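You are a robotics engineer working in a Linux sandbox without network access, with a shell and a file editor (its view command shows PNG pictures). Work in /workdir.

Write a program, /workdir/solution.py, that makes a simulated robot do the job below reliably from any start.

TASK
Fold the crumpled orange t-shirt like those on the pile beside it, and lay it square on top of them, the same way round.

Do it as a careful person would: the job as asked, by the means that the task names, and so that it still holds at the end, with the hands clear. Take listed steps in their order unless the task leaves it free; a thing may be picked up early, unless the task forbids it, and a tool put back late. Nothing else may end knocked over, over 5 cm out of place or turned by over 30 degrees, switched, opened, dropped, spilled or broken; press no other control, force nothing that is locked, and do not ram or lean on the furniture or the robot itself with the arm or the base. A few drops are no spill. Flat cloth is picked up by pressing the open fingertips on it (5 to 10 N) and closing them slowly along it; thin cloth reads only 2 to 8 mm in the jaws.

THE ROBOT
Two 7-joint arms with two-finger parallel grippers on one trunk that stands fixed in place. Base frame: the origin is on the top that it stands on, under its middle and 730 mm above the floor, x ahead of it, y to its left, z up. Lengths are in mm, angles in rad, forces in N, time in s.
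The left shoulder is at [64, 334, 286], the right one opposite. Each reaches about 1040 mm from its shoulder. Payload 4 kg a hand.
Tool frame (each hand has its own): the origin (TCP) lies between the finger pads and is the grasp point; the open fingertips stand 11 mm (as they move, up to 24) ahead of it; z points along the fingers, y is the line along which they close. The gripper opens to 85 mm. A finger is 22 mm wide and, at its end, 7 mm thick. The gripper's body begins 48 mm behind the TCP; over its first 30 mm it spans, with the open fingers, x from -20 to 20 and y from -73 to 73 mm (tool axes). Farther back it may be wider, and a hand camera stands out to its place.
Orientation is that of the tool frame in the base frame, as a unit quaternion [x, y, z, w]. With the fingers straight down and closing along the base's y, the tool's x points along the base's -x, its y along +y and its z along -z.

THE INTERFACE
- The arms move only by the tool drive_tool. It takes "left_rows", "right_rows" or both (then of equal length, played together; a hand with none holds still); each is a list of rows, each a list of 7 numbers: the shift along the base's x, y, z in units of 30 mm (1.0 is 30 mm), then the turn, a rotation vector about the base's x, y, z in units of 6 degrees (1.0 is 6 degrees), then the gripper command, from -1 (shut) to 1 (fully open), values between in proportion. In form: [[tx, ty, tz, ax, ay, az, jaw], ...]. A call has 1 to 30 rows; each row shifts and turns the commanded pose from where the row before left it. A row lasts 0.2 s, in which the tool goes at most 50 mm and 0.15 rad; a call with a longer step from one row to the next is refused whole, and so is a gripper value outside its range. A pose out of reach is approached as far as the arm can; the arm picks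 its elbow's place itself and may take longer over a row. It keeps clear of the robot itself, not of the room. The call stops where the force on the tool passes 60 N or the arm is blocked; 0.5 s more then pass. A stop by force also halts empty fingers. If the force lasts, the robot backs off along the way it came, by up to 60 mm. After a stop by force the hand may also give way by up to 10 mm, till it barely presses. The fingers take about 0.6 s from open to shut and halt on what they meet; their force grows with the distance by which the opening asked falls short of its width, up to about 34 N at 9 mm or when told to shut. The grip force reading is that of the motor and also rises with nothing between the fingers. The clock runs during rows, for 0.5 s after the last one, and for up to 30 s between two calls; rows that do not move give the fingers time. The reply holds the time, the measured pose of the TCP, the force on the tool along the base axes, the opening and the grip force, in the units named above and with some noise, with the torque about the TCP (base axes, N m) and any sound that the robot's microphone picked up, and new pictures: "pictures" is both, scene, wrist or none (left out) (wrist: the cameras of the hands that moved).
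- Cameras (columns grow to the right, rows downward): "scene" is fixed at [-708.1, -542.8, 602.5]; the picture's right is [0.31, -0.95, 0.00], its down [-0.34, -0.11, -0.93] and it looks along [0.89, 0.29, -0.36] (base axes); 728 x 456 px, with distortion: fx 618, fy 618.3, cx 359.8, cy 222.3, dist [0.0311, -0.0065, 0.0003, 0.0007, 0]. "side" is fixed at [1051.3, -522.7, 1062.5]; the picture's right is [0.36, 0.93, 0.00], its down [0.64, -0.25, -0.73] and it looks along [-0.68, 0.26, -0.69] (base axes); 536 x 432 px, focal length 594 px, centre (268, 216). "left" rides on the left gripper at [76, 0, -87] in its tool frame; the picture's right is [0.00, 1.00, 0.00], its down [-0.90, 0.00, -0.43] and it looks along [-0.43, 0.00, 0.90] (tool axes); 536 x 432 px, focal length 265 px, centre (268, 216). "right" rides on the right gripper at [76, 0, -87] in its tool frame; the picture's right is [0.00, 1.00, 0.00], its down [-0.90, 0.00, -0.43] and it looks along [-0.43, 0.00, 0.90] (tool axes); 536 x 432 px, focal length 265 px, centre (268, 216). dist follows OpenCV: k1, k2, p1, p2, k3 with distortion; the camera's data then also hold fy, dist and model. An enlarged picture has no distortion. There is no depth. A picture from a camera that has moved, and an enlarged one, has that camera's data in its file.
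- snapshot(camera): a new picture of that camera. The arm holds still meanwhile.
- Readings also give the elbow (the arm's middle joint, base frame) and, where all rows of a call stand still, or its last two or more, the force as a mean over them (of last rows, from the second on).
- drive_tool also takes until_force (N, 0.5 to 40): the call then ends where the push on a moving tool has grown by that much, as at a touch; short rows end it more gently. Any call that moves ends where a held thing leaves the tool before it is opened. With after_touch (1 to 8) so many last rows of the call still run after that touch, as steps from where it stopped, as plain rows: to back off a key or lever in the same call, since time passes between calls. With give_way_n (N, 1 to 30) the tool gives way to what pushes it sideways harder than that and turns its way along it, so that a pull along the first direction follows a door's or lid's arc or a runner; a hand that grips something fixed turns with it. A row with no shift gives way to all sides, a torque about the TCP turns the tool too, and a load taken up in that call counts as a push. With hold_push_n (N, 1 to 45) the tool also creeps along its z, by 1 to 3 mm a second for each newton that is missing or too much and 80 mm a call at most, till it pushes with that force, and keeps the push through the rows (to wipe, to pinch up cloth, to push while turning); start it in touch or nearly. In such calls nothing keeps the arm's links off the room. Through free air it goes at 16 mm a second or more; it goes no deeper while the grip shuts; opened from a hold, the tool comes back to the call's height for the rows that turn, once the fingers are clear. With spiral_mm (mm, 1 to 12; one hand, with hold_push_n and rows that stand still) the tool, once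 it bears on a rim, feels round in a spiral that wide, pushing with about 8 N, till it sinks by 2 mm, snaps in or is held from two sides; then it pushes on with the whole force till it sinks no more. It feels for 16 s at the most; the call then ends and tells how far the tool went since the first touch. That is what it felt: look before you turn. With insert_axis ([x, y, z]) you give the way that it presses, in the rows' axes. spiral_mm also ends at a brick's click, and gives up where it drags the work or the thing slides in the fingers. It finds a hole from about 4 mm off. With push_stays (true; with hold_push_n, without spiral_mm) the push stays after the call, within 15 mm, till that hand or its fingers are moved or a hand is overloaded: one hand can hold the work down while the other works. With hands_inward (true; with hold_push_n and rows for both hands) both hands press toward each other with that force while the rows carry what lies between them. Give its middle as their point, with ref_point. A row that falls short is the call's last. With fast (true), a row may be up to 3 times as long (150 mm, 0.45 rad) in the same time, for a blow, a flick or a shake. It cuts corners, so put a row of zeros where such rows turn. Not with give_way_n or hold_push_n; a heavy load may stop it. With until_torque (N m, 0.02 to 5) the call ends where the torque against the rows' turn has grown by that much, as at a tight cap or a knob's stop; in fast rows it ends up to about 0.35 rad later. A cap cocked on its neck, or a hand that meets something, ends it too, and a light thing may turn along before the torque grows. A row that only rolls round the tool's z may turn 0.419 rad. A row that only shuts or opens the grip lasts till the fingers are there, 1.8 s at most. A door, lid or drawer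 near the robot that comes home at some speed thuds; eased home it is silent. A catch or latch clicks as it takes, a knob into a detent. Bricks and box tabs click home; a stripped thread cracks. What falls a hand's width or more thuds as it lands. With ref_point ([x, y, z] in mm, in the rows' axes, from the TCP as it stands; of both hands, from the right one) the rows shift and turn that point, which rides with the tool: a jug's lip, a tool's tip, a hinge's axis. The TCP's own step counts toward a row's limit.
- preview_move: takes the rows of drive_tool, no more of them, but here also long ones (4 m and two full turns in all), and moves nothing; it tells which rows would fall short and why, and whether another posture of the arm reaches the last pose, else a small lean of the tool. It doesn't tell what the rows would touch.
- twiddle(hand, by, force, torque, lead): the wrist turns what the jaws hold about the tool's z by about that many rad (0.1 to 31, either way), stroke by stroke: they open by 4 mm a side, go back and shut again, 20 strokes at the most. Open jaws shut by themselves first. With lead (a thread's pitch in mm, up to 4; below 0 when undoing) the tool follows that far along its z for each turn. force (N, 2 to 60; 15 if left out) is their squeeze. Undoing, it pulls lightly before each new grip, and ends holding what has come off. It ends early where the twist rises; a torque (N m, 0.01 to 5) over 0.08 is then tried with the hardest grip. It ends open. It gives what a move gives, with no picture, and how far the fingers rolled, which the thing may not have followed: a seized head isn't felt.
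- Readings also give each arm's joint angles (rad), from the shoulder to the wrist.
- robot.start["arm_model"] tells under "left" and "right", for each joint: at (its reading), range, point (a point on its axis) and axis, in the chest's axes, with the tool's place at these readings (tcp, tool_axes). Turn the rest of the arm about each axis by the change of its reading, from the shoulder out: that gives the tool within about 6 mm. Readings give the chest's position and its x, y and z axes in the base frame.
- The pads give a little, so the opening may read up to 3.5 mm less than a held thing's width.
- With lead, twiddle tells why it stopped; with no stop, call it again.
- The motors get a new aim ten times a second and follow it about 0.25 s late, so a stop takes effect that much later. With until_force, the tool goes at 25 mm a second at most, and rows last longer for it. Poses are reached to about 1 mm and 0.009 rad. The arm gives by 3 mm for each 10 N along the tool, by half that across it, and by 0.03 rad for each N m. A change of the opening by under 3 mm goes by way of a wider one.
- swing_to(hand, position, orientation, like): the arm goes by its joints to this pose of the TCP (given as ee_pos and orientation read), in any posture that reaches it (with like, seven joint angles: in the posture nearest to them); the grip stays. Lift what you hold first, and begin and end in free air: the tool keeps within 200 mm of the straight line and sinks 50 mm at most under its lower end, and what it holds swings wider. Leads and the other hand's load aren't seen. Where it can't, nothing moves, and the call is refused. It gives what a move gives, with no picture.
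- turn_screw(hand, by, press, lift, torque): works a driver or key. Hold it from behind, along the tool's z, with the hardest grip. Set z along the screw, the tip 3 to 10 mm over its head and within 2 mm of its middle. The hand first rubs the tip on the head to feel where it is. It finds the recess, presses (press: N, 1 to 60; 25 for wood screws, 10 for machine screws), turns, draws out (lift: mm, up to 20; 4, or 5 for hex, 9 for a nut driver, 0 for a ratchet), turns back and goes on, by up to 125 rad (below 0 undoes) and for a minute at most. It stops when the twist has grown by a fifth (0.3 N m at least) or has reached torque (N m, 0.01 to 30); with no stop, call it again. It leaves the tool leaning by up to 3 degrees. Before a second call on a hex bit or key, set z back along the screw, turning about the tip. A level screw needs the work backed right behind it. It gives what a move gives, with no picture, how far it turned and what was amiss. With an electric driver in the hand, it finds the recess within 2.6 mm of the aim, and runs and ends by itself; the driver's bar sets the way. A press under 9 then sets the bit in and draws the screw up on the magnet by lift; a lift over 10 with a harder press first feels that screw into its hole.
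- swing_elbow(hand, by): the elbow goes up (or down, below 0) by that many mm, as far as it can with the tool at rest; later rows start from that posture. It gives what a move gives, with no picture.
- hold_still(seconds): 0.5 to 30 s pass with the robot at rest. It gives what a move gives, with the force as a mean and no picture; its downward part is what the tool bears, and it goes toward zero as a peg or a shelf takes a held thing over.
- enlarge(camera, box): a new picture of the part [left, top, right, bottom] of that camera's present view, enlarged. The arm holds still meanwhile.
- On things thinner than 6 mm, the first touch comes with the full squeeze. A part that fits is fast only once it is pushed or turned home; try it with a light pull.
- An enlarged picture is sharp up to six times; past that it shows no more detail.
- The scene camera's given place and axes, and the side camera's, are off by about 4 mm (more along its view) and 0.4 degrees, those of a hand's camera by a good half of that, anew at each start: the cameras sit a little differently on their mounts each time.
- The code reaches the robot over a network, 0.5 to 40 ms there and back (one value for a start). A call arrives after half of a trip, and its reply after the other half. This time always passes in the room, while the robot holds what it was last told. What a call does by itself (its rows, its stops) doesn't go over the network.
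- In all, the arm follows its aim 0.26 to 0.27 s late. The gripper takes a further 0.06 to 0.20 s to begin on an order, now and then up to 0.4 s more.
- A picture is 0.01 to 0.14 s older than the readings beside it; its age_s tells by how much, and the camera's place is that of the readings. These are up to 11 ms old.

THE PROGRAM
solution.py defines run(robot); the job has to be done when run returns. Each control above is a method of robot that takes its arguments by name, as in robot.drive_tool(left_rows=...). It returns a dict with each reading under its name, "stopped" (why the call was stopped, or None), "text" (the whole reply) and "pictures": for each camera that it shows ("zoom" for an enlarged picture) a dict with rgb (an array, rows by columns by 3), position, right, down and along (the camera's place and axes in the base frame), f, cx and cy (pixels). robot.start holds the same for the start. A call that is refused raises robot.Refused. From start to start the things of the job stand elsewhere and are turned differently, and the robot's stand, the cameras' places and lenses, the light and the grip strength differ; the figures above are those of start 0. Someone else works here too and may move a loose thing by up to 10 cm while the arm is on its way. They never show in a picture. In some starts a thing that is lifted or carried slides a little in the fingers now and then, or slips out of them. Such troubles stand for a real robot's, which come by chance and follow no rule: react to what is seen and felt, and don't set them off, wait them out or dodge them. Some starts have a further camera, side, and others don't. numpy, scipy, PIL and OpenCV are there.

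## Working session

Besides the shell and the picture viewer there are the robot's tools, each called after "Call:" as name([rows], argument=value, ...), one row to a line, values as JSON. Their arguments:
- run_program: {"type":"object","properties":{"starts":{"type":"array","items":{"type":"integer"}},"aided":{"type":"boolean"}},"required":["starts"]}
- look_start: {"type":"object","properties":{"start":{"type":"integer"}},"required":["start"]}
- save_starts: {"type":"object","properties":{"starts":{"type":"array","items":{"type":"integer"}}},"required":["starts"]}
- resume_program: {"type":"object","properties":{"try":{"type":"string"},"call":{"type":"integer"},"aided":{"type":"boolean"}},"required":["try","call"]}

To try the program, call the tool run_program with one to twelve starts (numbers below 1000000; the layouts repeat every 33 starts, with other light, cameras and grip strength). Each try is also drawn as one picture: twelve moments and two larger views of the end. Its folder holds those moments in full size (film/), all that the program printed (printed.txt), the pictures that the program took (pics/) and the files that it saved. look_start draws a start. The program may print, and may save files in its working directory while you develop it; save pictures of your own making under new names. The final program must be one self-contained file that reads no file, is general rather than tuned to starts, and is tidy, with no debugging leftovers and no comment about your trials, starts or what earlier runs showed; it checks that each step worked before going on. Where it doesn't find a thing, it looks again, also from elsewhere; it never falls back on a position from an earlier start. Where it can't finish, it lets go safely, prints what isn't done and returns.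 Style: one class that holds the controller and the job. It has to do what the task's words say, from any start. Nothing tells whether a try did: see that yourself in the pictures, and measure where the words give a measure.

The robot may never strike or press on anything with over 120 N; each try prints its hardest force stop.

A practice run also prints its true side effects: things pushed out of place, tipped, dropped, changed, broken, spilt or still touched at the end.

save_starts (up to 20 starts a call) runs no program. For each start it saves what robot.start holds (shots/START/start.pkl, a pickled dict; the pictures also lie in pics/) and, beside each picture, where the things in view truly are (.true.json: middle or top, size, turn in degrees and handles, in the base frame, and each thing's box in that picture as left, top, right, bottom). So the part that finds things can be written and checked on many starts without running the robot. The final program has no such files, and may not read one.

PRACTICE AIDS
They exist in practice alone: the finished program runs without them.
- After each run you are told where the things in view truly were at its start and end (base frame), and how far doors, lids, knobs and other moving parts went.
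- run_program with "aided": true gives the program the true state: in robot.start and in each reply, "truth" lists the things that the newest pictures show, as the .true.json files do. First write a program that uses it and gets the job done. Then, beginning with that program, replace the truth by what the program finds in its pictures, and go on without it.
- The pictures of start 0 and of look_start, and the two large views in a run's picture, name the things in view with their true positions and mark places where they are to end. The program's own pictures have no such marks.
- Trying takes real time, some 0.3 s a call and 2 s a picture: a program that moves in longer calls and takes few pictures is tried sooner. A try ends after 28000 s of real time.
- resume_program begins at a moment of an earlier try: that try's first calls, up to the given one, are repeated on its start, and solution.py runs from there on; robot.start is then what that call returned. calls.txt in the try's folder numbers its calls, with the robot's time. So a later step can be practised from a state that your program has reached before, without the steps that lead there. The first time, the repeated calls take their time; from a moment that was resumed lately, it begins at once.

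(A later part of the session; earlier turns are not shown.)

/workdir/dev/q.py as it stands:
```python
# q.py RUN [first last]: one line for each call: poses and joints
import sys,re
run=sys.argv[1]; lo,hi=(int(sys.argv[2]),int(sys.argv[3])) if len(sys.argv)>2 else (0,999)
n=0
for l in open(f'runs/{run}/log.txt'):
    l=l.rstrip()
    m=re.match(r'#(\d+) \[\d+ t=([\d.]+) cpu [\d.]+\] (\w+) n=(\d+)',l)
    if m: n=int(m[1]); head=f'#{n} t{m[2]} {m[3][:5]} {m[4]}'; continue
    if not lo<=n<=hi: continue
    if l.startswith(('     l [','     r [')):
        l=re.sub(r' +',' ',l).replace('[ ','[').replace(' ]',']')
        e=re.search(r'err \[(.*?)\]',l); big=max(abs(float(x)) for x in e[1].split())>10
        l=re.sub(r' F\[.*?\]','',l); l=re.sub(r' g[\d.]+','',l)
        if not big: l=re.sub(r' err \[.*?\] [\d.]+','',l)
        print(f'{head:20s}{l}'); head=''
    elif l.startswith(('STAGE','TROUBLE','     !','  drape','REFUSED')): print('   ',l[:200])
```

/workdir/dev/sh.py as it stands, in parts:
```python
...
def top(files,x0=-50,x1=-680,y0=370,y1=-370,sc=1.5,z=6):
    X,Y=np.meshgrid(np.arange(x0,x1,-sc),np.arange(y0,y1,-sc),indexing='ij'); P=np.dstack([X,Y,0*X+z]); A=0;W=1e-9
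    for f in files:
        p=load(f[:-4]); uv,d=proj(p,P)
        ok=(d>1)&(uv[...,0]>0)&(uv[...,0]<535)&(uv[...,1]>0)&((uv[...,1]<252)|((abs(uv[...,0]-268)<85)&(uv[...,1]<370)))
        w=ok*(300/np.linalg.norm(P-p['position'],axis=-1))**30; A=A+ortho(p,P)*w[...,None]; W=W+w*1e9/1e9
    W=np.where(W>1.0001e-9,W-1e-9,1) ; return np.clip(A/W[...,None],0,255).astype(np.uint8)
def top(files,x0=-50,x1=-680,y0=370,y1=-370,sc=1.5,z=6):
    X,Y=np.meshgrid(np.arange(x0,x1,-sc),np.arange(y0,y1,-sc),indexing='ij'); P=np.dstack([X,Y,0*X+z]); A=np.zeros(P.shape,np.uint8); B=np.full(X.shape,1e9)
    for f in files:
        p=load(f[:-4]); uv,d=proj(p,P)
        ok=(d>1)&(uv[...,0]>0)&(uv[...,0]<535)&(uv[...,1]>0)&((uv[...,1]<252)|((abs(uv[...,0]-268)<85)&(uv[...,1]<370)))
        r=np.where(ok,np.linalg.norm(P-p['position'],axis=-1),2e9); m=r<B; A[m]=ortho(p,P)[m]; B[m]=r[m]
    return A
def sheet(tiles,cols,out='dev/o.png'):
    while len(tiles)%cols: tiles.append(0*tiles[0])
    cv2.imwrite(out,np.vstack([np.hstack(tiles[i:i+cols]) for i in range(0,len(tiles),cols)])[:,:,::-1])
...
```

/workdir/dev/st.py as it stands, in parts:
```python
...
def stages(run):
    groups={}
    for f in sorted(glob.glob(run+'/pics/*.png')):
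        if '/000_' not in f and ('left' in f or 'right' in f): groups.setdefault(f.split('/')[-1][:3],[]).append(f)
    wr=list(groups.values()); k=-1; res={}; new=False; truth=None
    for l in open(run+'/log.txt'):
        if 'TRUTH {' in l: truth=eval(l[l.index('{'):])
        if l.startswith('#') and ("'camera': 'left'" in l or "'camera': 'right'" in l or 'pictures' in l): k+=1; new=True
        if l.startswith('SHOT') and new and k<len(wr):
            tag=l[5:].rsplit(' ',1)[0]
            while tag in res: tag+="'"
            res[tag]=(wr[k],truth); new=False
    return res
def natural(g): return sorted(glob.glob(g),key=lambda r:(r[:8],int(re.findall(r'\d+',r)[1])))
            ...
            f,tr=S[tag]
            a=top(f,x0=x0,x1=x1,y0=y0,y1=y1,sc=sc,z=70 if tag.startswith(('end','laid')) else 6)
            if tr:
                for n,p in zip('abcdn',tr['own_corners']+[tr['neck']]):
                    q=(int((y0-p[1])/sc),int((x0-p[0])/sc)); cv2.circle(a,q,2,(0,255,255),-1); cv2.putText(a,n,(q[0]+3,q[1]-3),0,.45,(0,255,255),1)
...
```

```bash
cd /workdir && for s in 2 6 4 17 3 1 23; do echo "== $s"; python3 dev/q.py 015_start$s | awk '/STAGE|drape|TROUBLE|!/ {print substr($0,1,110); next} {e=$NF; sub("E","",e); if (e+0>110) print}' ; done
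```

```text
== 2
                     r [455. -297. 292.] [3.14 0. -0.] w85.2 q[-0.78 0.68 -1.52 1.62 0.68 1.5 2.37] E229
    STAGE pick_up [0.0]
    STAGE spread ['right']
      drape ['left', 'right'] least margin 22.0 at (np.int64(34), np.int64(69)) lean 0.21
    STAGE halve [array([ 278.14, -187.89,   -2.17]), np.True_, 0.0]
      drape ['left', 'right'] least margin 28.0 at (np.int64(54), np.int64(15)) lean 0.06
    STAGE lay_on_pile [array([ 238.01, -121.92,   -1.98]), 0.0]
#29 t87.2 drive 11   l [388. -44. 91.] [1.16 -0. 0.] w85.3 q[1.35 0.82 0.86 1.65 -0.71 1.02 -1.42] E149
#30 t90.4 drive 13   l [389. -46. 28.] [1.16 -0. -0.01] w7.6 q[1.3 0.91 0.77 1.69 -0.81 0.88 -1.35] E150
#31 t92.5 drive 4    l [387. -44. 77.] [1.16 -0. -0.] w6.6 q[1.35 0.84 0.84 1.66 -0.73 0.99 -1.4] E151
      drape ['right', 'left'] least margin 28.0 at (np.int64(35), np.int64(55)) lean 0.66
#34 t102.9 drive 11  l [402. 203. 113.] [-0. 0.13 0.58] w6.3 q[1.21 0.69 0.65 1.93 0.18 0.89 -0.76] E111
                     r [202. 107. 147.] [0. -0.01 0.64] w24.0 q[0.48 0.49 -0.75 2.29 -0.25 -0.1 -0.8] E111
#36 t108.3 drive 9   l [218. 267. 330.] [-0.39 0.24 -0.1] w85.4 q[1.3 -0.65 0.28 2.18 0.34 1.39 -0.7] E220
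== 6
                     r [430. -332. 264.] [-3.14 0. 0.] w85.1 q[-0.93 0.76 -1.65 1.76 0.76 1.49 2.31] E270
    STAGE pick_up [0.0]
    STAGE spread ['right']
      drape ['left', 'right'] least margin 23.0 at (np.int64(34), np.int64(69)) lean 0.15
    STAGE halve [array([ 283.11, -189.2 ,   -2.15]), np.True_, 0.0]
      drape ['left', 'right'] least margin 28.0 at (np.int64(54), np.int64(15)) lean 0.06
    STAGE lay_on_pile [array([ 244.05, -122.85,   -1.96]), 0.0]
#29 t86.6 drive 11   l [393. -36. 92.] [1.19 0.01 0.] w85.6 q[1.35 0.81 0.87 1.66 -0.7 1.01 -1.43] E151
#30 t89.8 drive 13   l [394. -38. 28.] [1.19 0. 0.] w6.5 q[1.3 0.91 0.77 1.7 -0.8 0.88 -1.37] E149
#31 t91.1 drive 4    l [393. -36. 78.] [1.19 0. 0.] w5.9 q[1.34 0.83 0.85 1.67 -0.73 0.98 -1.42] E152
      drape ['right', 'left'] least margin 28.0 at (np.int64(30), np.int64(40)) lean 0.66
#34 t101.6 drive 11  l [410. 206. 112.] [0. 0.17 0.57] w3.9 q[1.22 0.69 0.67 1.96 0.2 0.83 -0.78] E117
                     r [206. 109. 145.] [0. -0.02 0.64] w23.4 q[0.45 0.52 -0.77 2.28 -0.31 -0.1 -0.73] E122
#36 t107.7 drive 9   l [218. 270. 332.] [-0.37 0.25 -0.1] w85.1 q[1.3 -0.66 0.29 2.18 0.34 1.4 -0.72] E228
== 4
                     r [462. -343. 302.] [-3.14 0. 0.] w85.2 q[0.86 0.44 1.33 1.63 -0.44 1.41 -2.62] E145
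    STAGE pick_up [0.0]
    STAGE spread ['right']
      drape ['left', 'right'] least margin 29.0 at (np.int64(31), np.int64(70)) lean 0.02
    STAGE halve [array([ 335.33, -182.8 ,   -2.1 ]), np.True_, 0.0]
      drape ['left', 'right'] least margin 24.0 at (np.int64(35), np.int64(70)) lean 0.06
    STAGE lay_on_pile [array([365.68, -85.41,  -2.92]), 0.0]
      drape ['right', 'left'] least margin 9.0 at (np.int64(0), np.int64(70)) lean 0.65
                     r [313. 110. 144.] [-0. 0.02 0.62] w24.0 q[0.26 0.61 -0.77 2.08 0.22 0.1 -1.05] E135
#36 t107.7 drive 9   l [300. 268. 331.] [-0.25 0.43 -0.11] w85.1 q[0.91 -0.54 0.29 2.21 0.35 1.05 -0.49] E138
#37 t111.0 swing 0   l [300. 268. 331.] [-0.25 0.43 -0.11] w85.1 q[0.91 -0.54 0.29 2.22 0.35 1.05 -0.49] E138
== 17
    STAGE pick_up [0.0]
    STAGE spread ['left']
#13 t48.6 drive 20   l [280. 331. 309.] [0.66 0. -0.] w3.2 q[1.37 -0.48 0.87 2.05 0.36 1.42 -1.28] E198
#14 t50.1 drive 4    l [280. 331. 309.] [0.66 0. -0.] w3.2 q[1.37 -0.48 0.87 2.05 0.36 1.42 -1.28] E198
#15 t53.3 drive 13   l [280. 331. 309.] [0.66 0. -0.] w3.2 q[1.37 -0.48 0.87 2.05 0.36 1.42 -1.28] E198
#16 t54.8 drive 4    l [280. 331. 309.] [0.66 0. -0.] w3.2 q[1.37 -0.48 0.87 2.05 0.36 1.42 -1.28] E198
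      drape ['right', 'left'] least margin 42.0 at (np.int64(21), np.int64(0)) lean 0.33
#17 t57.9 drive 11   l [269. 346. 400.] [-0.77 0. 0.01] w3.2 q[1.71 -0.7 0.72 1.79 0.47 1.88 -0.19] E317
                     r [188. -57. 378.] [1.13 0.19 0.4] w85.1 q[-0.09 -0.52 -0.59 1.98 -0.57 1.26 0.74] E210
                     r [188. -57. 378.] [1.13 0.19 0.4] w85.1 q[-0.09 -0.52 -0.59 1.98 -0.57 1.26 0.74] E210
    STAGE halve [array([285.07, 114.36,   1.58]), np.True_, 0.0]
                     r [144. 170. 91.] [1.59 -0. 0.] w85.1 q[0.91 0.9 -0.89 1.57 0.77 1.05 -0.42] E171
                     r [147. 172. 26.] [1.59 0. 0.] w3.4 q[0.95 0.99 -0.79 1.61 0.85 0.92 -0.47] E166
                     r [147. 170. 77.] [1.59 0. 0.] w3.4 q[0.92 0.92 -0.87 1.58 0.79 1.02 -0.44] E170
      drape ['left', 'right'] least margin 10.0 at (np.int64(0), np.int64(53)) lean 0.25
#25 t83.7 drive 14   l [127. 138. 456.] [-0.19 0.04 0.01] w3.0 q[0.1 -0.36 -0.65 1.57 -0.19 1.84 -0.58] E147
                     r [77. -132. 457.] [2.96 -0. 0.02] w3.4 q[-0.14 0.5 -2.39 1.58 0.36 1.91 0.78] E215
                     r [326. -179. 192.] [2.96 0. 0.01] w3.4 q[-0.36 1.18 -1.99 2.09 1.02 1.7 1.1] E431
                     r [137. -144. 35.] [2.96 -0.1 -0.23] w3.4 q[0.34 1.24 -1.45 2.38 1.17 1.28 0.36] E370
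                     r [144. -130. 93.] [2.96 -0.1 -0.23] w23.6 q[0.3 1.14 -1.6 2.29 0.97 1.37 0.48] E375
#29 t95.9 drive 14   l [146. 131. 381.] [-1.17 0.16 -0.39] w85.1 q[0.46 -0.6 -0.2 2.06 -0.33 1.3 0.55] E151
                     r [507. -446. 402.] [-0.25 0.1 -0.02] w23.6 q[-0.97 0.6 -1.44 1.2 0.67 1.71 -0.52] E181
#30 t100.3 swing 0   l [147. 130. 381.] [-1.17 0.16 -0.39] w85.1 q[0.46 -0.6 -0.2 2.06 -0.33 1.3 0.55] E152
    STAGE lay_on_pile [array([203.95, -22.07,   3.  ]), 0.0]
      drape ['left', 'right'] least margin 27.0 at (np.int64(43), np.int64(70)) lean 0.59
== 3
    STAGE pick_up [0.0]
    STAGE spread ['right']
                     r [154. -109. 352.] [2.29 -0. 0.] err [49.5 -2.7 41.5] 0.3 w3.9 q[-0.13 -0.33 -0.88 1.85 -0.25 1.5 1.58] E139
                     r [104. -106. 310.] [2.29 -0. 0.] w3.9 q[-0.08 -0.43 -0.93 1.99 -0.34 1.43 1.54] E185
                     r [104. -106. 310.] [2.29 -0. 0.] w3.9 q[-0.08 -0.43 -0.93 1.99 -0.34 1.43 1.54] E186
                     r [104. -106. 310.] [2.29 -0. 0.] w3.9 q[-0.08 -0.43 -0.93 1.99 -0.34 1.43 1.54] E186
                     r [104. -106. 310.] [2.29 -0. 0.] w3.9 q[-0.08 -0.43 -0.93 1.99 -0.34 1.43 1.54] E185
      drape ['left', 'right'] least margin 26.0 at (np.int64(32), np.int64(54)) lean 0.14
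                     r [129. 173. 400.] [0.22 -0. 0.01] w3.9 q[-1.24 -0.75 -1.69 0.9 -0.83 1.97 -0.68] E168
                     r [197. -123. 158.] [0.22 -0.02 -0.04] w24.2 q[-1.08 -0.6 -1.52 2.26 -0.67 1.07 0.18] E235
                     r [507. -443. 400.] [-0.25 0.1 -0.02] w24.2 q[-2.69 -0.55 -1.72 1.22 -0.62 1.71 0.55] E173
    STAGE halve [array([334.85,  59.48,   2.51]), np.True_, 0.0]
      drape ['left', 'right'] least margin 41.0 at (np.int64(33), np.int64(0)) lean 0.23
    STAGE lay_on_pile [array([521.99, -83.92,   2.81]), 0.0]
      drape ['left', 'right'] least margin 20.0 at (np.int64(34), np.int64(71)) lean 1.12
                     r [862. -351. 108.] [-0.8 0.83 0.41] w3.5 q[-0.57 1.18 -0.76 1.25 -0.03 0.17 -0.3] E149
                     r [782. -414. 136.] [-0.8 0.69 0.4] w24.3 q[-0.74 1.03 -0.76 1.37 0.01 0.38 -0.36] E149
== 1
    STAGE pick_up [0.0]
    STAGE spread ['left']
#12 t45.2 drive 15   l [87. 103. 614.] [-0.41 0.05 -0.44] w4.7 q[0.12 -0.42 -0.33 1.16 -0.57 2.05 -0.38] E190
      drape ['right', 'left'] least margin 27.0 at (np.int64(34), np.int64(23)) lean 0.3
#19 t68.4 drive 15   l [540. 354. 158.] [-2.77 -0. 0.08] w24.6 q[-0.43 0.67 -0.7 1.6 0.56 1.09 2.33] E115
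#20 t71.2 drive 11   l [273. 249. 380.] [-0.36 0.42 -0.17] w84.5 q[-0.52 -0.62 -0.26 2.07 -0.43 1.32 0.68] E195
    STAGE halve [array([435.3 , 162.  ,  -0.46]), np.True_, 0.0]
#22 t78.0 drive 13   l [550. 260. 26.] [-0.45 0.01 -0.01] w4.3 q[-0.19 0.87 -0.53 1.68 0.58 0.75 -0.16] E113
#23 t79.5 drive 4    l [549. 262. 77.] [-0.45 0. -0.01] w4.3 q[-0.22 0.79 -0.58 1.64 0.52 0.87 -0.11] E111
      drape ['right', 'left'] least margin 37.0 at (np.int64(34), np.int64(40)) lean 0.08
#26 t89.0 drive 12   l [504. 225. 34.] [-0.96 -0. -0.01] w4.2 q[-0.14 0.82 -0.58 1.8 0.63 0.72 0.19] E119
#27 t91.7 drive 5    l [505. 226. 94.] [-0.96 -0. -0.01] w23.9 q[-0.19 0.72 -0.65 1.76 0.54 0.86 0.26] E120
#28 t95.3 drive 9    l [221. 254. 382.] [-0.45 0.26 -0.13] w85.4 q[-0.49 -0.62 -0.25 2.01 -0.33 1.52 0.7] E202
    STAGE lay_on_pile [array([371.41, 182.69,  -1.  ]), 0.0]
#31 t99.9 drive 12   l [398. 336. 91.] [2.14 0. 0.] w85.4 q[-2.35 -0.84 -1.78 2.14 -1. 1.05 -1.03] E264
#32 t103.1 drive 13  l [400. 336. 28.] [2.15 0. 0.] w5.0 q[-2.44 -0.96 -1.95 2.19 -1.2 0.95 -0.9] E263
#33 t105.0 drive 4   l [398. 335. 78.] [2.15 -0. 0.01] w5.0 q[-2.37 -0.87 -1.82 2.15 -1.03 1.03 -1.01] E263
      drape ['right', 'left'] least margin -10.0 at (np.int64(34), np.int64(0)) lean 1.58
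#34 t110.1 drive 16  l [437. 703. 467.] [0.79 0.15 0.16] w4.5 q[-1.27 0.63 -1.33 0.85 0.79 1.82 -0.42] E144
#35 t113.4 drive 11  l [300. 839. 255.] [0.79 0.07 0.09] w4.5 q[-1.7 0.9 -1.32 1.23 0.9 1.48 -0.24] E208
         ! right hand out of reach, approached as far as the arm can: row 11 (row 11: the arm would meet the o
#36 t117.2 drive 11  l [427. 714. 107.] [0.78 -0.29 0.56] w4.5 q[-0.96 0.98 -0.89 1.61 1.35 1.45 -1.18] E183
                     r [301. 580. 112.] [0.78 -0.12 1.23] w3.3 q[0.87 1.55 -1.1 0.78 -0.04 0.08 0.39] E151
#37 t120.0 drive 9   l [485. 641. 141.] [0.79 -0.29 0.56] w24.4 q[-0.77 0.97 -0.93 1.49 1.25 1.59 -1.22] E182
                     r [349. 486. 128.] [0.78 -0.1 1.05] w24.5 q[0.73 1.28 -0.83 1.07 -0.12 0.14 0.2] E145
#38 t123.4 drive 14  l [263. 593. 331.] [0.91 0.28 0.35] w85.2 q[-2.38 0.66 -2.24 2.08 0.87 1.25 -0.98] E293
== 23
#5 t20.3 drive 4     l [202. 420. 327.] [0.6 0.21 0.15] w85.2 q[-0.03 -0.59 0.17 2.19 0.21 1.31 -0.45] E113
#6 t22.5 drive 4     l [102. 493. 328.] [1.34 0.06 0.25] w85.2 q[-0.37 -0.65 0.29 2.19 0.35 1.4 -0.75] E221
    STAGE pick_up [0.0]
#8 t32.8 drive 11    l [464. 386. 90.] [-2.52 0.01 -0.] w85.2 q[2.2 -0.94 1.88 1.98 1.05 1.09 1.71] E260
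#9 t36.0 drive 13    l [466. 390. 26.] [-2.52 0.01 0.01] w4.5 q[2.27 -1.04 2.02 2.01 1.22 0.99 1.61] E254
#10 t37.3 drive 4    l [467. 386. 75.] [-2.51 0.01 -0.] w4.1 q[2.22 -0.97 1.91 1.98 1.09 1.07 1.68] E258
    STAGE spread ['left']
      drape ['right', 'left'] least margin 26.0 at (np.int64(34), np.int64(23)) lean 0.25
#19 t67.2 drive 12   l [244. 229. 382.] [-0.5 0.35 -0.18] w85.4 q[-0.08 -0.58 -0.18 2.05 -0.26 1.31 0.44] E130
    STAGE halve [array([388.37, 121.7 ,  -0.57]), np.True_, 0.0]
      drape ['right', 'left'] least margin 36.0 at (np.int64(34), np.int64(40)) lean 0.04
#27 t90.4 drive 9    l [192. 226. 381.] [-0.67 0.2 -0.16] w85.5 q[-0. -0.59 -0.19 2. -0.23 1.49 0.49] E147
    STAGE lay_on_pile [array([295.44, 135.87,  -1.1 ]), 0.0]
#30 t96.0 drive 12   l [339. 280. 92.] [2.04 -0. -0.] w85.5 q[-2.17 -0.63 -1.93 2.3 -0.87 0.81 -1.18] E199
#31 t99.2 drive 13   l [342. 279. 28.] [2.05 0. -0.] w7.8 q[-2.35 -0.76 -2.16 2.36 -1.18 0.67 -0.93] E190
#32 t101.9 drive 4   l [341. 278. 76.] [2.05 -0.01 0.] w6.6 q[-2.22 -0.65 -2. 2.31 -0.92 0.76 -1.16] E199
      drape ['right', 'left'] least margin 12.0 at (np.int64(35), np.int64(71)) lean 1.15
#37 t119.8 drive 13  l [149. 475. 329.] [1.02 0.13 0.23] w85.5 q[-0.36 -0.61 0.21 2.18 0.25 1.32 -0.5] E151
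```

```bash
cd /workdir && sed -i "s/z=70 if tag.startswith(('end','laid')) else 6)/z=70 if tag.startswith(('end','laid','after lay')) else 6)/" dev/st.py && cat > dev/sc.py <<'E'
# sc.py RUNGLOB tags cols scale [reach]: top views centred on the shirt's true middle
import sys; sys.path.insert(0,'dev')
from st import *
tiles=[]; sc=float(sys.argv[4]); R=float(sys.argv[5]) if len(sys.argv)>5 else 260
for run in [r for g in sys.argv[1].split(',') for r in natural(g)]:
    S=stages(run)
    for tag in sys.argv[2].split(','):
        if tag not in S: continue
        f,tr=S[tag]; cx,cy=tr['centre'][:2]; x0,y0=cx+R,cy+R
        a=top(f,x0=x0,x1=cx-R,y0=y0,y1=cy-R,sc=sc,z=75 if tag.startswith('after lay') else 6)
        for n,p in zip('abcdn',tr['own_corners']+[tr['neck']]):
            q=(int((y0-p[1])/sc),int((x0-p[0])/sc)); cv2.circle(a,q,2,(0,255,255),-1); cv2.putText(a,n,(q[0]+3,q[1]-3),0,.45,(0,255,255),1)
        cv2.putText(a,run[9:]+' '+tag,(4,16),0,.5,(0,255,0),1); tiles.append(a)
sheet(tiles,int(sys.argv[3]))
E
python3 dev/sc.py 'runs/015_start2,runs/015_start6,runs/015_start4,runs/015_start17,runs/015_start3,runs/015_start1,runs/015_start23' 'after spread,after halve,after lay_on_pile' 6 1.8 290
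```

```text
(no output)
```

View /workdir/dev/o.png

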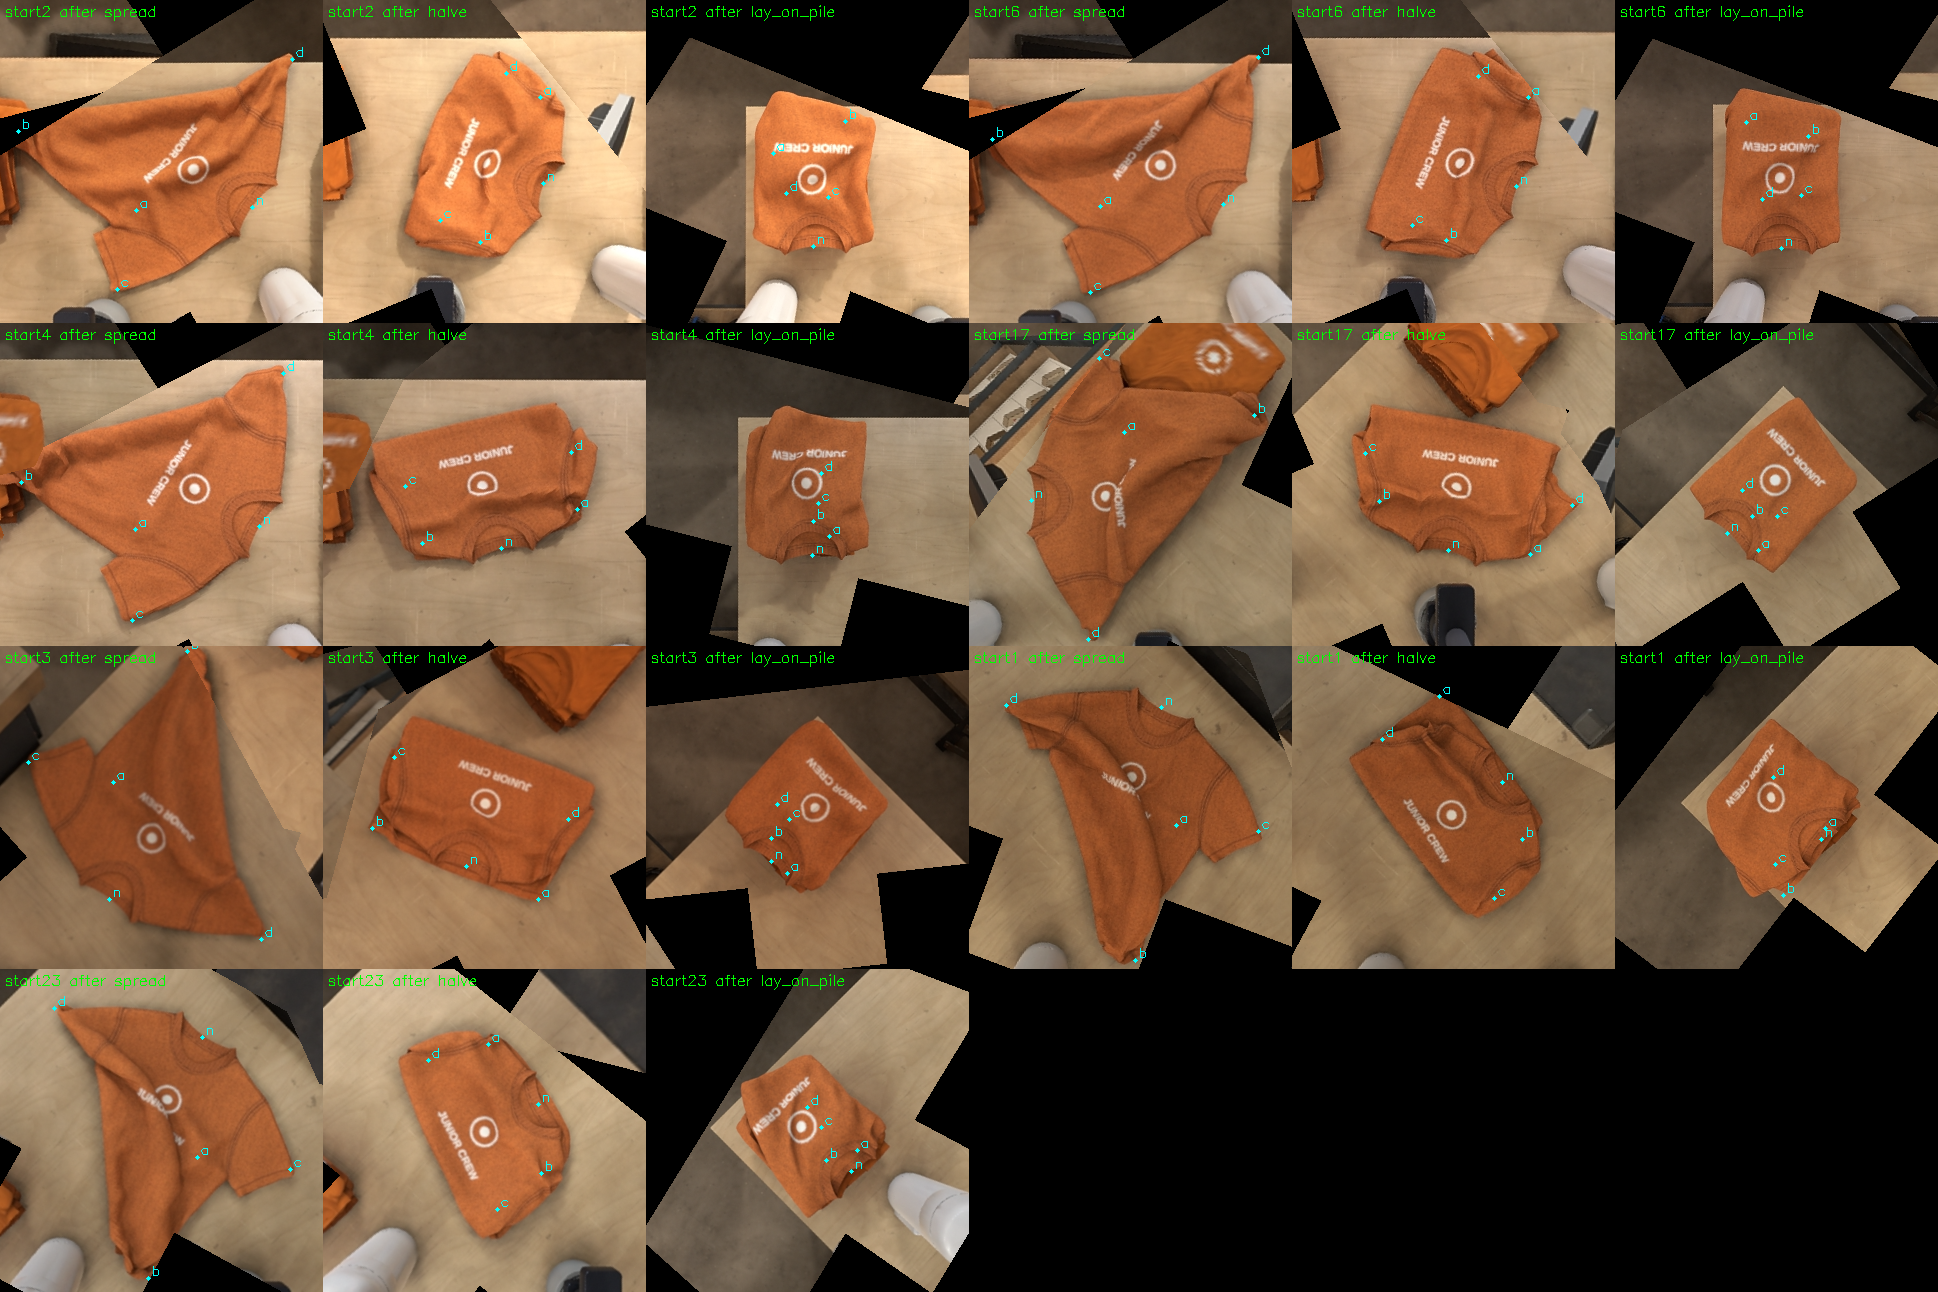

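```bash
cd /workdir && cat > dev/hv.py <<'E'
# hv.py RUNGLOB stage: hands and the true corners during a stage, in the frame of the hands' last place
import sys,re,glob; sys.path.insert(0,'dev')
import numpy as np
from st import natural
stage=sys.argv[2]
for run in [r for g in sys.argv[1].split(',') for r in natural(g)]:
    rec=[]; on=False
    for l in open(run+'/log.txt'):
        if l.startswith('STAGE'):
            if on: break
            on=l.split()[1]==stage
        if not on: continue
        m=re.match(r'#(\d+) \[\d+ t=([\d.]+) cpu [\d.]+\] (\w+) n=(\d+)',l)
        if m: rec.append({'n':int(m[1]),'t':float(m[2]),'rows':int(m[4])})
        m=re.match(r'     ([lr]) \[(.*?)\].* w([\d.]+) g',l)
        if m: rec[-1][m[1]]=np.array(m[2].split(),float); rec[-1]['w'+m[1]]=float(m[3])
        if 'TRUTH {' in l and rec: rec[-1]['tr']=eval(l[l.index('{'):])
    held=[i for i,r in enumerate(rec) if 'l' in r and r['wl']<12 and r['wr']<12]
    if not held: continue
    e=rec[held[-1]+1] if rec[held[-1]]['l'][2]>130 or stage!='halve' else rec[held[-1]]; o=(e['l']+e['r'])[:2]/2; u=(e['l']-e['r'])[:2]; u/=np.linalg.norm(u); v=np.array([-u[1],u[0]])
    hi=max((rec[i] for i in held),key=lambda r:r['l'][2]); lo=rec[rec.index(hi)+1] if not any(x is hi for x in rec[-1:]) else hi
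    if (((hi['l']+hi['r'])/2-(lo['l']+lo['r'])/2)[:2]@v)<0: v=-v
    f=lambda p:'(%4d %4d %3d)'%((np.array(p[:2])-o)@u,(np.array(p[:2])-o)@v,p[2])
    print('==',run)
    for r in rec[held[0]:held[-1]+3]:
        if 'l' in r: print(' #%d t%.1f n%2d'%(r['n'],r['t'],r['rows']),f(r['l']),f(r['r']),r['wl'],r['wr'],*([k+f(p) for k,p in zip('abcdn',r['tr']['own_corners']+[r['tr']['neck']])] if 'tr' in r else []))
E
sed -i 's/lo=rec\[rec.index(hi)+1\] if not any(x is hi for x in rec\[-1:\]) else hi/lo=rec[[x is hi for x in rec].index(True)+1]/' dev/hv.py
python3 dev/hv.py 'runs/015_start2,runs/015_start6,runs/015_start4,runs/015_start3,runs/015_start11,runs/015_start19' halve; python3 dev/hv.py 'runs/013_start4,runs/013_start14,runs/013_start16' halve; grep -h "extents" runs/013_start*/log.txt | awk 'NR%1==0' | cut -c1-260 | grep -E "^  extents \[\[-1[1-5]" | sed 's/widths.*abcdn//; s/\.0//g'
```

```text
== runs/015_start2
 #20 t66.9 n13 (  87   31  26) (-182   87  26) 5.3 3.3 a(  49  -84   2) b(  -1 -334  59) c( 188  -41   2) d(-299   86   4) n( -39   98   2)
 #21 t68.2 n 4 (  88   30  78) (-181   89  75) 4.8 3.3 a(  49  -84   2) b(  -1 -335  59) c( 182  -29   1) d(-288   93   2) n( -38   97  42)
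 #22 t70.8 n10 ( 135   61 459) (-137   61 458) 4.8 3.3 a(-136   33  26) b( 144   32  22) c( 124   71 309) d(-154   69 317) n(  -1  100 428)
 #23 t74.3 n14 ( 134 -192 192) (-137 -192 192) 4.8 3.3 a(-144  -21   5) b( 142  -27   2) c( 129 -179  44) d(-155 -182  51) n(   0 -154 160)
 #24 t77.2 n12 ( 136    0  35) (-136    0  34) 4.8 3.3 a(-144  -26   1) b( 141  -28   1) c( 130 -109  20) d(-161  -99  11) n(   1   36   4)
 #25 t79.9 n 5 ( 134    0  94) (-137    0  94) 23.8 24.0 a(-144  -26   1) b( 138  -28   2) c( 129 -109  20) d(-161  -99  11) n(  -2   36   2)
 #26 t82.8 n11 ( 112 -161 380) (-365  154 402) 85.3 24.0 a(-144  -26   1) b( 138  -28   2) c( 129 -109  20) d(-161  -99  11) n(  -2   36   2)
== runs/015_start6
 #20 t67.0 n13 (  84   34  26) (-187   76  26) 4.8 4.4 a(  51  -97   2) b(  20 -322  16) c( 190  -31   4) d(-304   64  11) n( -47   94   2)
 #21 t68.3 n 4 (  86   33  77) (-186   78  75) 4.5 3.9 a(  51  -97   2) b(  24 -324  15) c( 183  -22   2) d(-291   74   7) n( -47   93  51)
 #22 t70.9 n10 ( 135   61 459) (-138   59 457) 4.5 3.9 a(-156   61  27) b( 149   36  22) c( 130   74 313) d(-160   86 329) n(  -5   99 435)
 #23 t74.4 n14 ( 138 -191 193) (-134 -193 191) 4.5 3.9 a(-157  -10   2) b( 139  -36   2) c( 141 -188  47) d(-143 -171  60) n(   0 -155 168)
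 #24 t77.3 n12 ( 136    0  34) (-136    0  33) 4.5 3.9 a(-156   -7   2) b( 139  -35   3) c( 141 -103   5) d(-152 -103   5) n(  -3   37   4)
 #25 t80.0 n 5 ( 137    3  93) (-137   -2  94) 24.6 24.0 a(-155   -6   2) b( 139  -35   3) c( 141 -103   5) d(-152 -103   4) n(   0   39   2)
 #26 t83.0 n11 ( 117 -157 381) (-364  140 401) 85.6 24.0 a(-155   -6   2) b( 139  -35   3) c( 141 -103   5) d(-152 -103   4) n(   0   39   2)
== runs/015_start4
 #20 t66.5 n13 ( -34  138  26) (-219  -63  26) 6.4 5.1 a(  58   29   2) b( 242  -98  71) c(  79  189   8) d(-264 -175   2) n(-155   63   2)
 #21 t67.9 n 4 ( -31  139  77) (-220  -62  74) 3.0 5.1 a(  57   30   2) b( 240  -99  71) c(  68  191   4) d(-264 -163   1) n(-152   63  48)
 #22 t70.9 n11 ( 136   62 458) (-137   62 460) 3.0 4.9 a(-147   56  28) b( 125   -1  29) c( 132   72 312) d(-162   91 330) n(   0   98 432)
 #23 t74.3 n14 ( 137 -190 193) (-136 -193 192) 3.0 4.9 a(-154    5   2) b( 133    0   3) c( 136 -185  46) d(-163 -169  61) n(   0 -155 164)
 #24 t77.3 n12 ( 137    0  34) (-137    0  34) 3.0 4.9 a(-155    1   1) b( 132    1   1) c( 139 -104   5) d(-164  -99  10) n(   0   37   6)
 #25 t80.0 n 5 ( 138    1  94) (-137    2  92) 24.3 23.6 a(-153    2   2) b( 132    1   1) c( 139 -104   5) d(-164 -100  10) n(  -4   41   5)
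 #26 t83.1 n 8 ( 491 -304 400) ( -71   97 381) 24.3 85.2 a(-153    2   2) b( 132    1   1) c( 139 -104   5) d(-164 -100  10) n(  -4   41   5)
== runs/015_start3
 #22 t77.9 n13 ( 219  191  26) ( -44  266  26) 4.4 4.4 a( 165   77   2) b( 123 -191   2) c( 315  114   5) d(-166  264   2) n(  95  267   2)
 #23 t79.3 n 4 ( 219  193  76) ( -47  267  77) 4.1 4.4 a( 165   77   2) b( 130 -187   2) c( 309  132   2) d(-154  267   1) n(  91  268  50)
 #24 t82.1 n11 ( 135   61 457) (-137   60 458) 4.1 3.9 a(-145  -14  21) b( 174  -31  33) c( 199   52 331) d(-145   75 307) n(  -6   98 433)
 #25 t85.6 n14 ( 136 -192 190) (-135 -192 192) 4.1 3.9 a(-146   50   8) b( 167   28  10) c( 192 -207  66) d(-147 -180  41) n(  -4 -156 167)
 #26 t88.5 n12 ( 136    0  33) (-136    0  34) 4.1 3.9 a(-149   50  10) b( 173   38  10) c( 187  -92   7) d(-147 -101   5) n(  -5   37   7)
 #27 t91.3 n 5 ( 137    0  92) (-136    0  93) 24.3 24.0 a(-148   51  10) b( 176   38  11) c( 185  -94   4) d(-147 -101   5) n(  -5   41   6)
 #28 t93.3 n 7 ( 492  152 400) (-119   57 379) 24.3 85.2 a(-148   51  10) b( 176   38  11) c( 185  -94   4) d(-147 -101   5) n(  -5   41   6)
== runs/015_start11
 #20 t66.4 n13 ( -86  143  26) (-222  -97  26) 4.3 5.6 a(  10   61   2) b( 259  -28   2) c(   8  215   8) d(-247 -210  10) n(-190   39   2)
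 #21 t67.7 n 4 ( -82  146  76) (-222  -95  76) 4.0 5.1 a(  10   61   2) b( 257  -27   2) c(  -4  217   2) d(-250 -199   1) n(-186   40  50)
 #22 t71.0 n12 ( 137   64 458) (-136   64 458) 4.0 3.2 a(-151   70  24) b( 116   -2  28) c( 154   79 320) d(-170   80 317) n(  -5  101 433)
 #23 t74.4 n14 ( 136 -190 193) (-136 -193 191) 4.0 3.2 a(-134   37   2) b( 127  -21   2) c( 156 -185  54) d(-165 -172  50) n(  -5 -153 163)
 #24 t77.4 n12 ( 137    0  34) (-137    0  36) 4.0 3.2 a(-138   37   2) b( 125  -19   1) c( 155 -105   1) d(-146  -97   5) n(  -5   37  10)
 #25 t79.3 n 5 ( 141    0  94) (-139    0  95) 24.0 24.2 a(-138   38   2) b( 119  -19   2) c( 154 -105   1) d(-146  -98   5) n(  -5   40   4)
 #26 t81.5 n 8 ( 520 -190 398) ( -88   91 381) 24.0 85.4 a(-138   38   2) b( 119  -19   2) c( 154 -105   1) d(-146  -98   5) n(  -5   40   4)
== runs/015_start19
 #32 t94.9 n13 ( 245  176  26) ( -21  247  26) 2.9 5.3 a( 197   47   2) b( 163 -216   2) c( 331   93   1) d(-140  236   3) n( 122  250   2)
 #33 t96.2 n 4 ( 245  180  76) ( -23  248  77) 2.9 4.8 a( 197   47   2) b( 164 -214   2) c( 325  108   1) d(-125  243   2) n( 119  250  46)
 #34 t99.1 n11 ( 136   61 457) (-139   62 461) 2.9 4.8 a(-146   -8  31) b( 113  -61  50) c( 169   82 328) d(-197   70 335) n(  -2   99 429)
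 #35 t102.5 n14 ( 136 -192 189) (-136 -192 190) 2.9 4.8 a(-131   45   6) b( 102  -21   2) c( 176 -182  63) d(-196 -186  65) n(   0 -156 158)
 #36 t105.4 n12 ( 136    0  34) (-136    0  34) 2.9 4.8 a(-132   44   5) b( 101  -19   2) c( 149 -100   6) d(-223  -55   3) n(  -1   37   7)
 #37 t108.1 n 5 ( 139    0  94) (-137    0  94) 24.4 23.7 a(-134   44   5) b( 100  -18   2) c( 149 -100   6) d(-224  -56   2) n(  -2   40   8)
 #38 t111.1 n 8 ( 540  180 400) (-132   43 382) 24.4 85.2 a(-134   44   5) b( 100  -18   2) c( 149 -100   6) d(-224  -56   2) n(  -2   40   8)
== runs/013_start4
 #18 t75.6 n10 ( -21  116  26) (-235  -38  26) 3.0 6.1 a(  54   18   2) b( 200 -166  64) c( 105  146   4) d(-310 -130  13) n(-147   67   2)
 #19 t76.6 n 0 ( -21  116  26) (-235  -38  26) 3.0 6.1 a(  54   18   2) b( 200 -166  64) c( 105  146   4) d(-310 -130  13) n(-147   67   2)
 #20 t79.8 n12 ( 130   83 461) (-129   86 460) 3.0 3.1 a(-145   86  28) b( 135    6  38) c( 142  101 315) d(-181   84 322) n(   1  117 432)
 #21 t87.6 n30 ( 131    0  63) (-131    0  64) 24.2 24.2 a(-138   50   2) b( 137  -18   1) c( 156 -113   8) d(-170 -106   1) n(  -1   37   9)
 #22 t88.3 n 1 ( 133    0  93) (-131    2  94) 24.2 24.2 a(-138   50   2) b( 137  -18   1) c( 156 -113   8) d(-170 -106   1) n(  -1   37   9)
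== runs/013_start14
 #18 t70.0 n10 (   5  125  26) (-225  -45  26) 4.5 3.4 a(  63   -2   1) b( 219 -190  71) c( 118  148   5) d(-292 -138   5) n(-140   70   2)
 #19 t71.0 n 0 (   5  125  26) (-225  -45  26) 4.5 3.4 a(  63   -2   1) b( 219 -190  71) c( 118  148   5) d(-292 -138   5) n(-140   70   2)
 #20 t74.0 n12 ( 143   88 458) (-143   87 457) 4.2 3.4 a(-152  120  34) b( 138   16  29) c( 142  101 324) d(-184  104 330) n(  -8  129 437)
 #21 t80.8 n30 ( 142    0  65) (-142    0  64) 24.3 24.2 a(-159   47   2) b( 145   14   2) c( 149  -98  12) d(-172  -83   2) n( -15   47   5)
 #22 t81.5 n 1 ( 141    0  95) (-143    0  94) 24.3 24.2 a(-159   47   2) b( 145   14   2) c( 149  -98  12) d(-172  -83   2) n( -15   47   5)
== runs/013_start16
 #19 t81.9 n10 (   0  101  26) (-237  -59  26) 5.0 6.1 a(  85  -76   2) b( 192 -212  68) c( 117  120   2) d(-299 -155   4) n(-144   58   2)
 #20 t82.9 n 0 (   0  101  26) (-237  -59  26) 5.0 6.1 a(  85  -76   2) b( 192 -212  68) c( 117  120   2) d(-299 -155   4) n(-144   58   2)
 #21 t85.9 n12 ( 141   88 458) (-143   88 453) 3.2 3.3 a(-129   47  18) b( 151   40  32) c( 139  105 323) d(-178   85 318) n(  -4  132 429)
 #22 t92.7 n30 ( 141    0  65) (-141    0  66) 24.1 24.1 a(-147   33   2) b( 156   30   2) c( 148  -91  10) d(-174  -89   1) n(  -2   45   7)
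 #23 t93.4 n 1 ( 141   -1  94) (-142    0  95) 24.1 24.1 a(-147   33   2) b( 156   30   2) c( 148  -91  10) d(-174  -89   1) n(  -2   45   7)
  extents [[-117, 53], [-159, 92], [-232, 100], [-301, 82], [-273, 64]]  [[101, -73], [173, -292], [231, 2], [-276, -45], [-37, 93]]
  extents [[-116, 69], [-118, 123], [-121, 126], [-127, 110], [-127, 79]]  [[-127, 110], [139, 51], [123, -54], [-181, -31], [-14, 92]]
  extents [[-112, 70], [-119, 133], [-120, 133], [-126, 117], [-126, 88]]  [[-118, 124], [146, 55], [125, -53], [-167, -30], [-12, 100]]
  extents [[-123, 98], [-125, 108], [-127, 114], [-126, 112], [-124, 95]]  [[-163, 77], [153, 72], [143, -52], [-185, -48], [-1, 84]]
  extents [[-121, 104], [-124, 113], [-126, 117], [-127, 114], [-125, 70]]  [[-163, 81], [139, 76], [130, -51], [-186, -45], [1, 89]]
  extents [[-127, 104], [-135, 108], [-140, 110], [-137, 99], [-136, 83]]  [[-161, 103], [143, 62], [145, -51], [-177, -28], [-17, 99]]
  extents [[-131, 77], [-138, 90], [-143, 94], [-143, 89], [-145, 79]]  [[-154, 80], [149, 71], [138, -51], [-184, -42], [-9, 90]]
  extents [[-118, 54], [-157, 83], [-224, 110], [-297, 88], [-265, 70]]  [[101, -63], [179, -268], [216, 14], [-274, -61], [-51, 90]]
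  extents [[-122, 127], [-125, 132], [-123, 137], [-119, 129], [-113, 103]]  [[-165, 113], [125, 112], [201, -14], [-184, -12], [-17, 93]]
  extents [[-141, 81], [-140, 89], [-138, 99], [-132, 103], [-130, 91]]  [[-174, 74], [137, 81], [210, -17], [-189, -55], [-12, 87]]
  extents [[-115, 135], [-119, 138], [-122, 137], [-124, 128], [-117, 119]]  [[-147, 132], [153, 99], [186, -23], [-215, 25], [-5, 92]]
  extents [[-118, 119], [-123, 124], [-129, 121], [-131, 110], [-125, 101]]  [[-152, 102], [191, 84], [205, -30], [-213, -16], [-2, 71]]
  extents [[-134, 104], [-138, 106], [-141, 105], [-143, 95], [-144, 60]]  [[-146, 103], [129, 32], [147, -63], [-180, -54], [-10, 89]]
  extents [[-120, 96], [-131, 111], [-142, 106], [-143, 93], [-145, 80]]  [[-150, 96], [171, 30], [124, -71], [-221, -42], [-6, 80]]
  extents [[-114, 47], [-130, 112], [-138, 109], [-143, 96], [-147, 82]]  [[-131, 102], [174, 31], [122, -70], [-211, -45], [-5, 85]]
```

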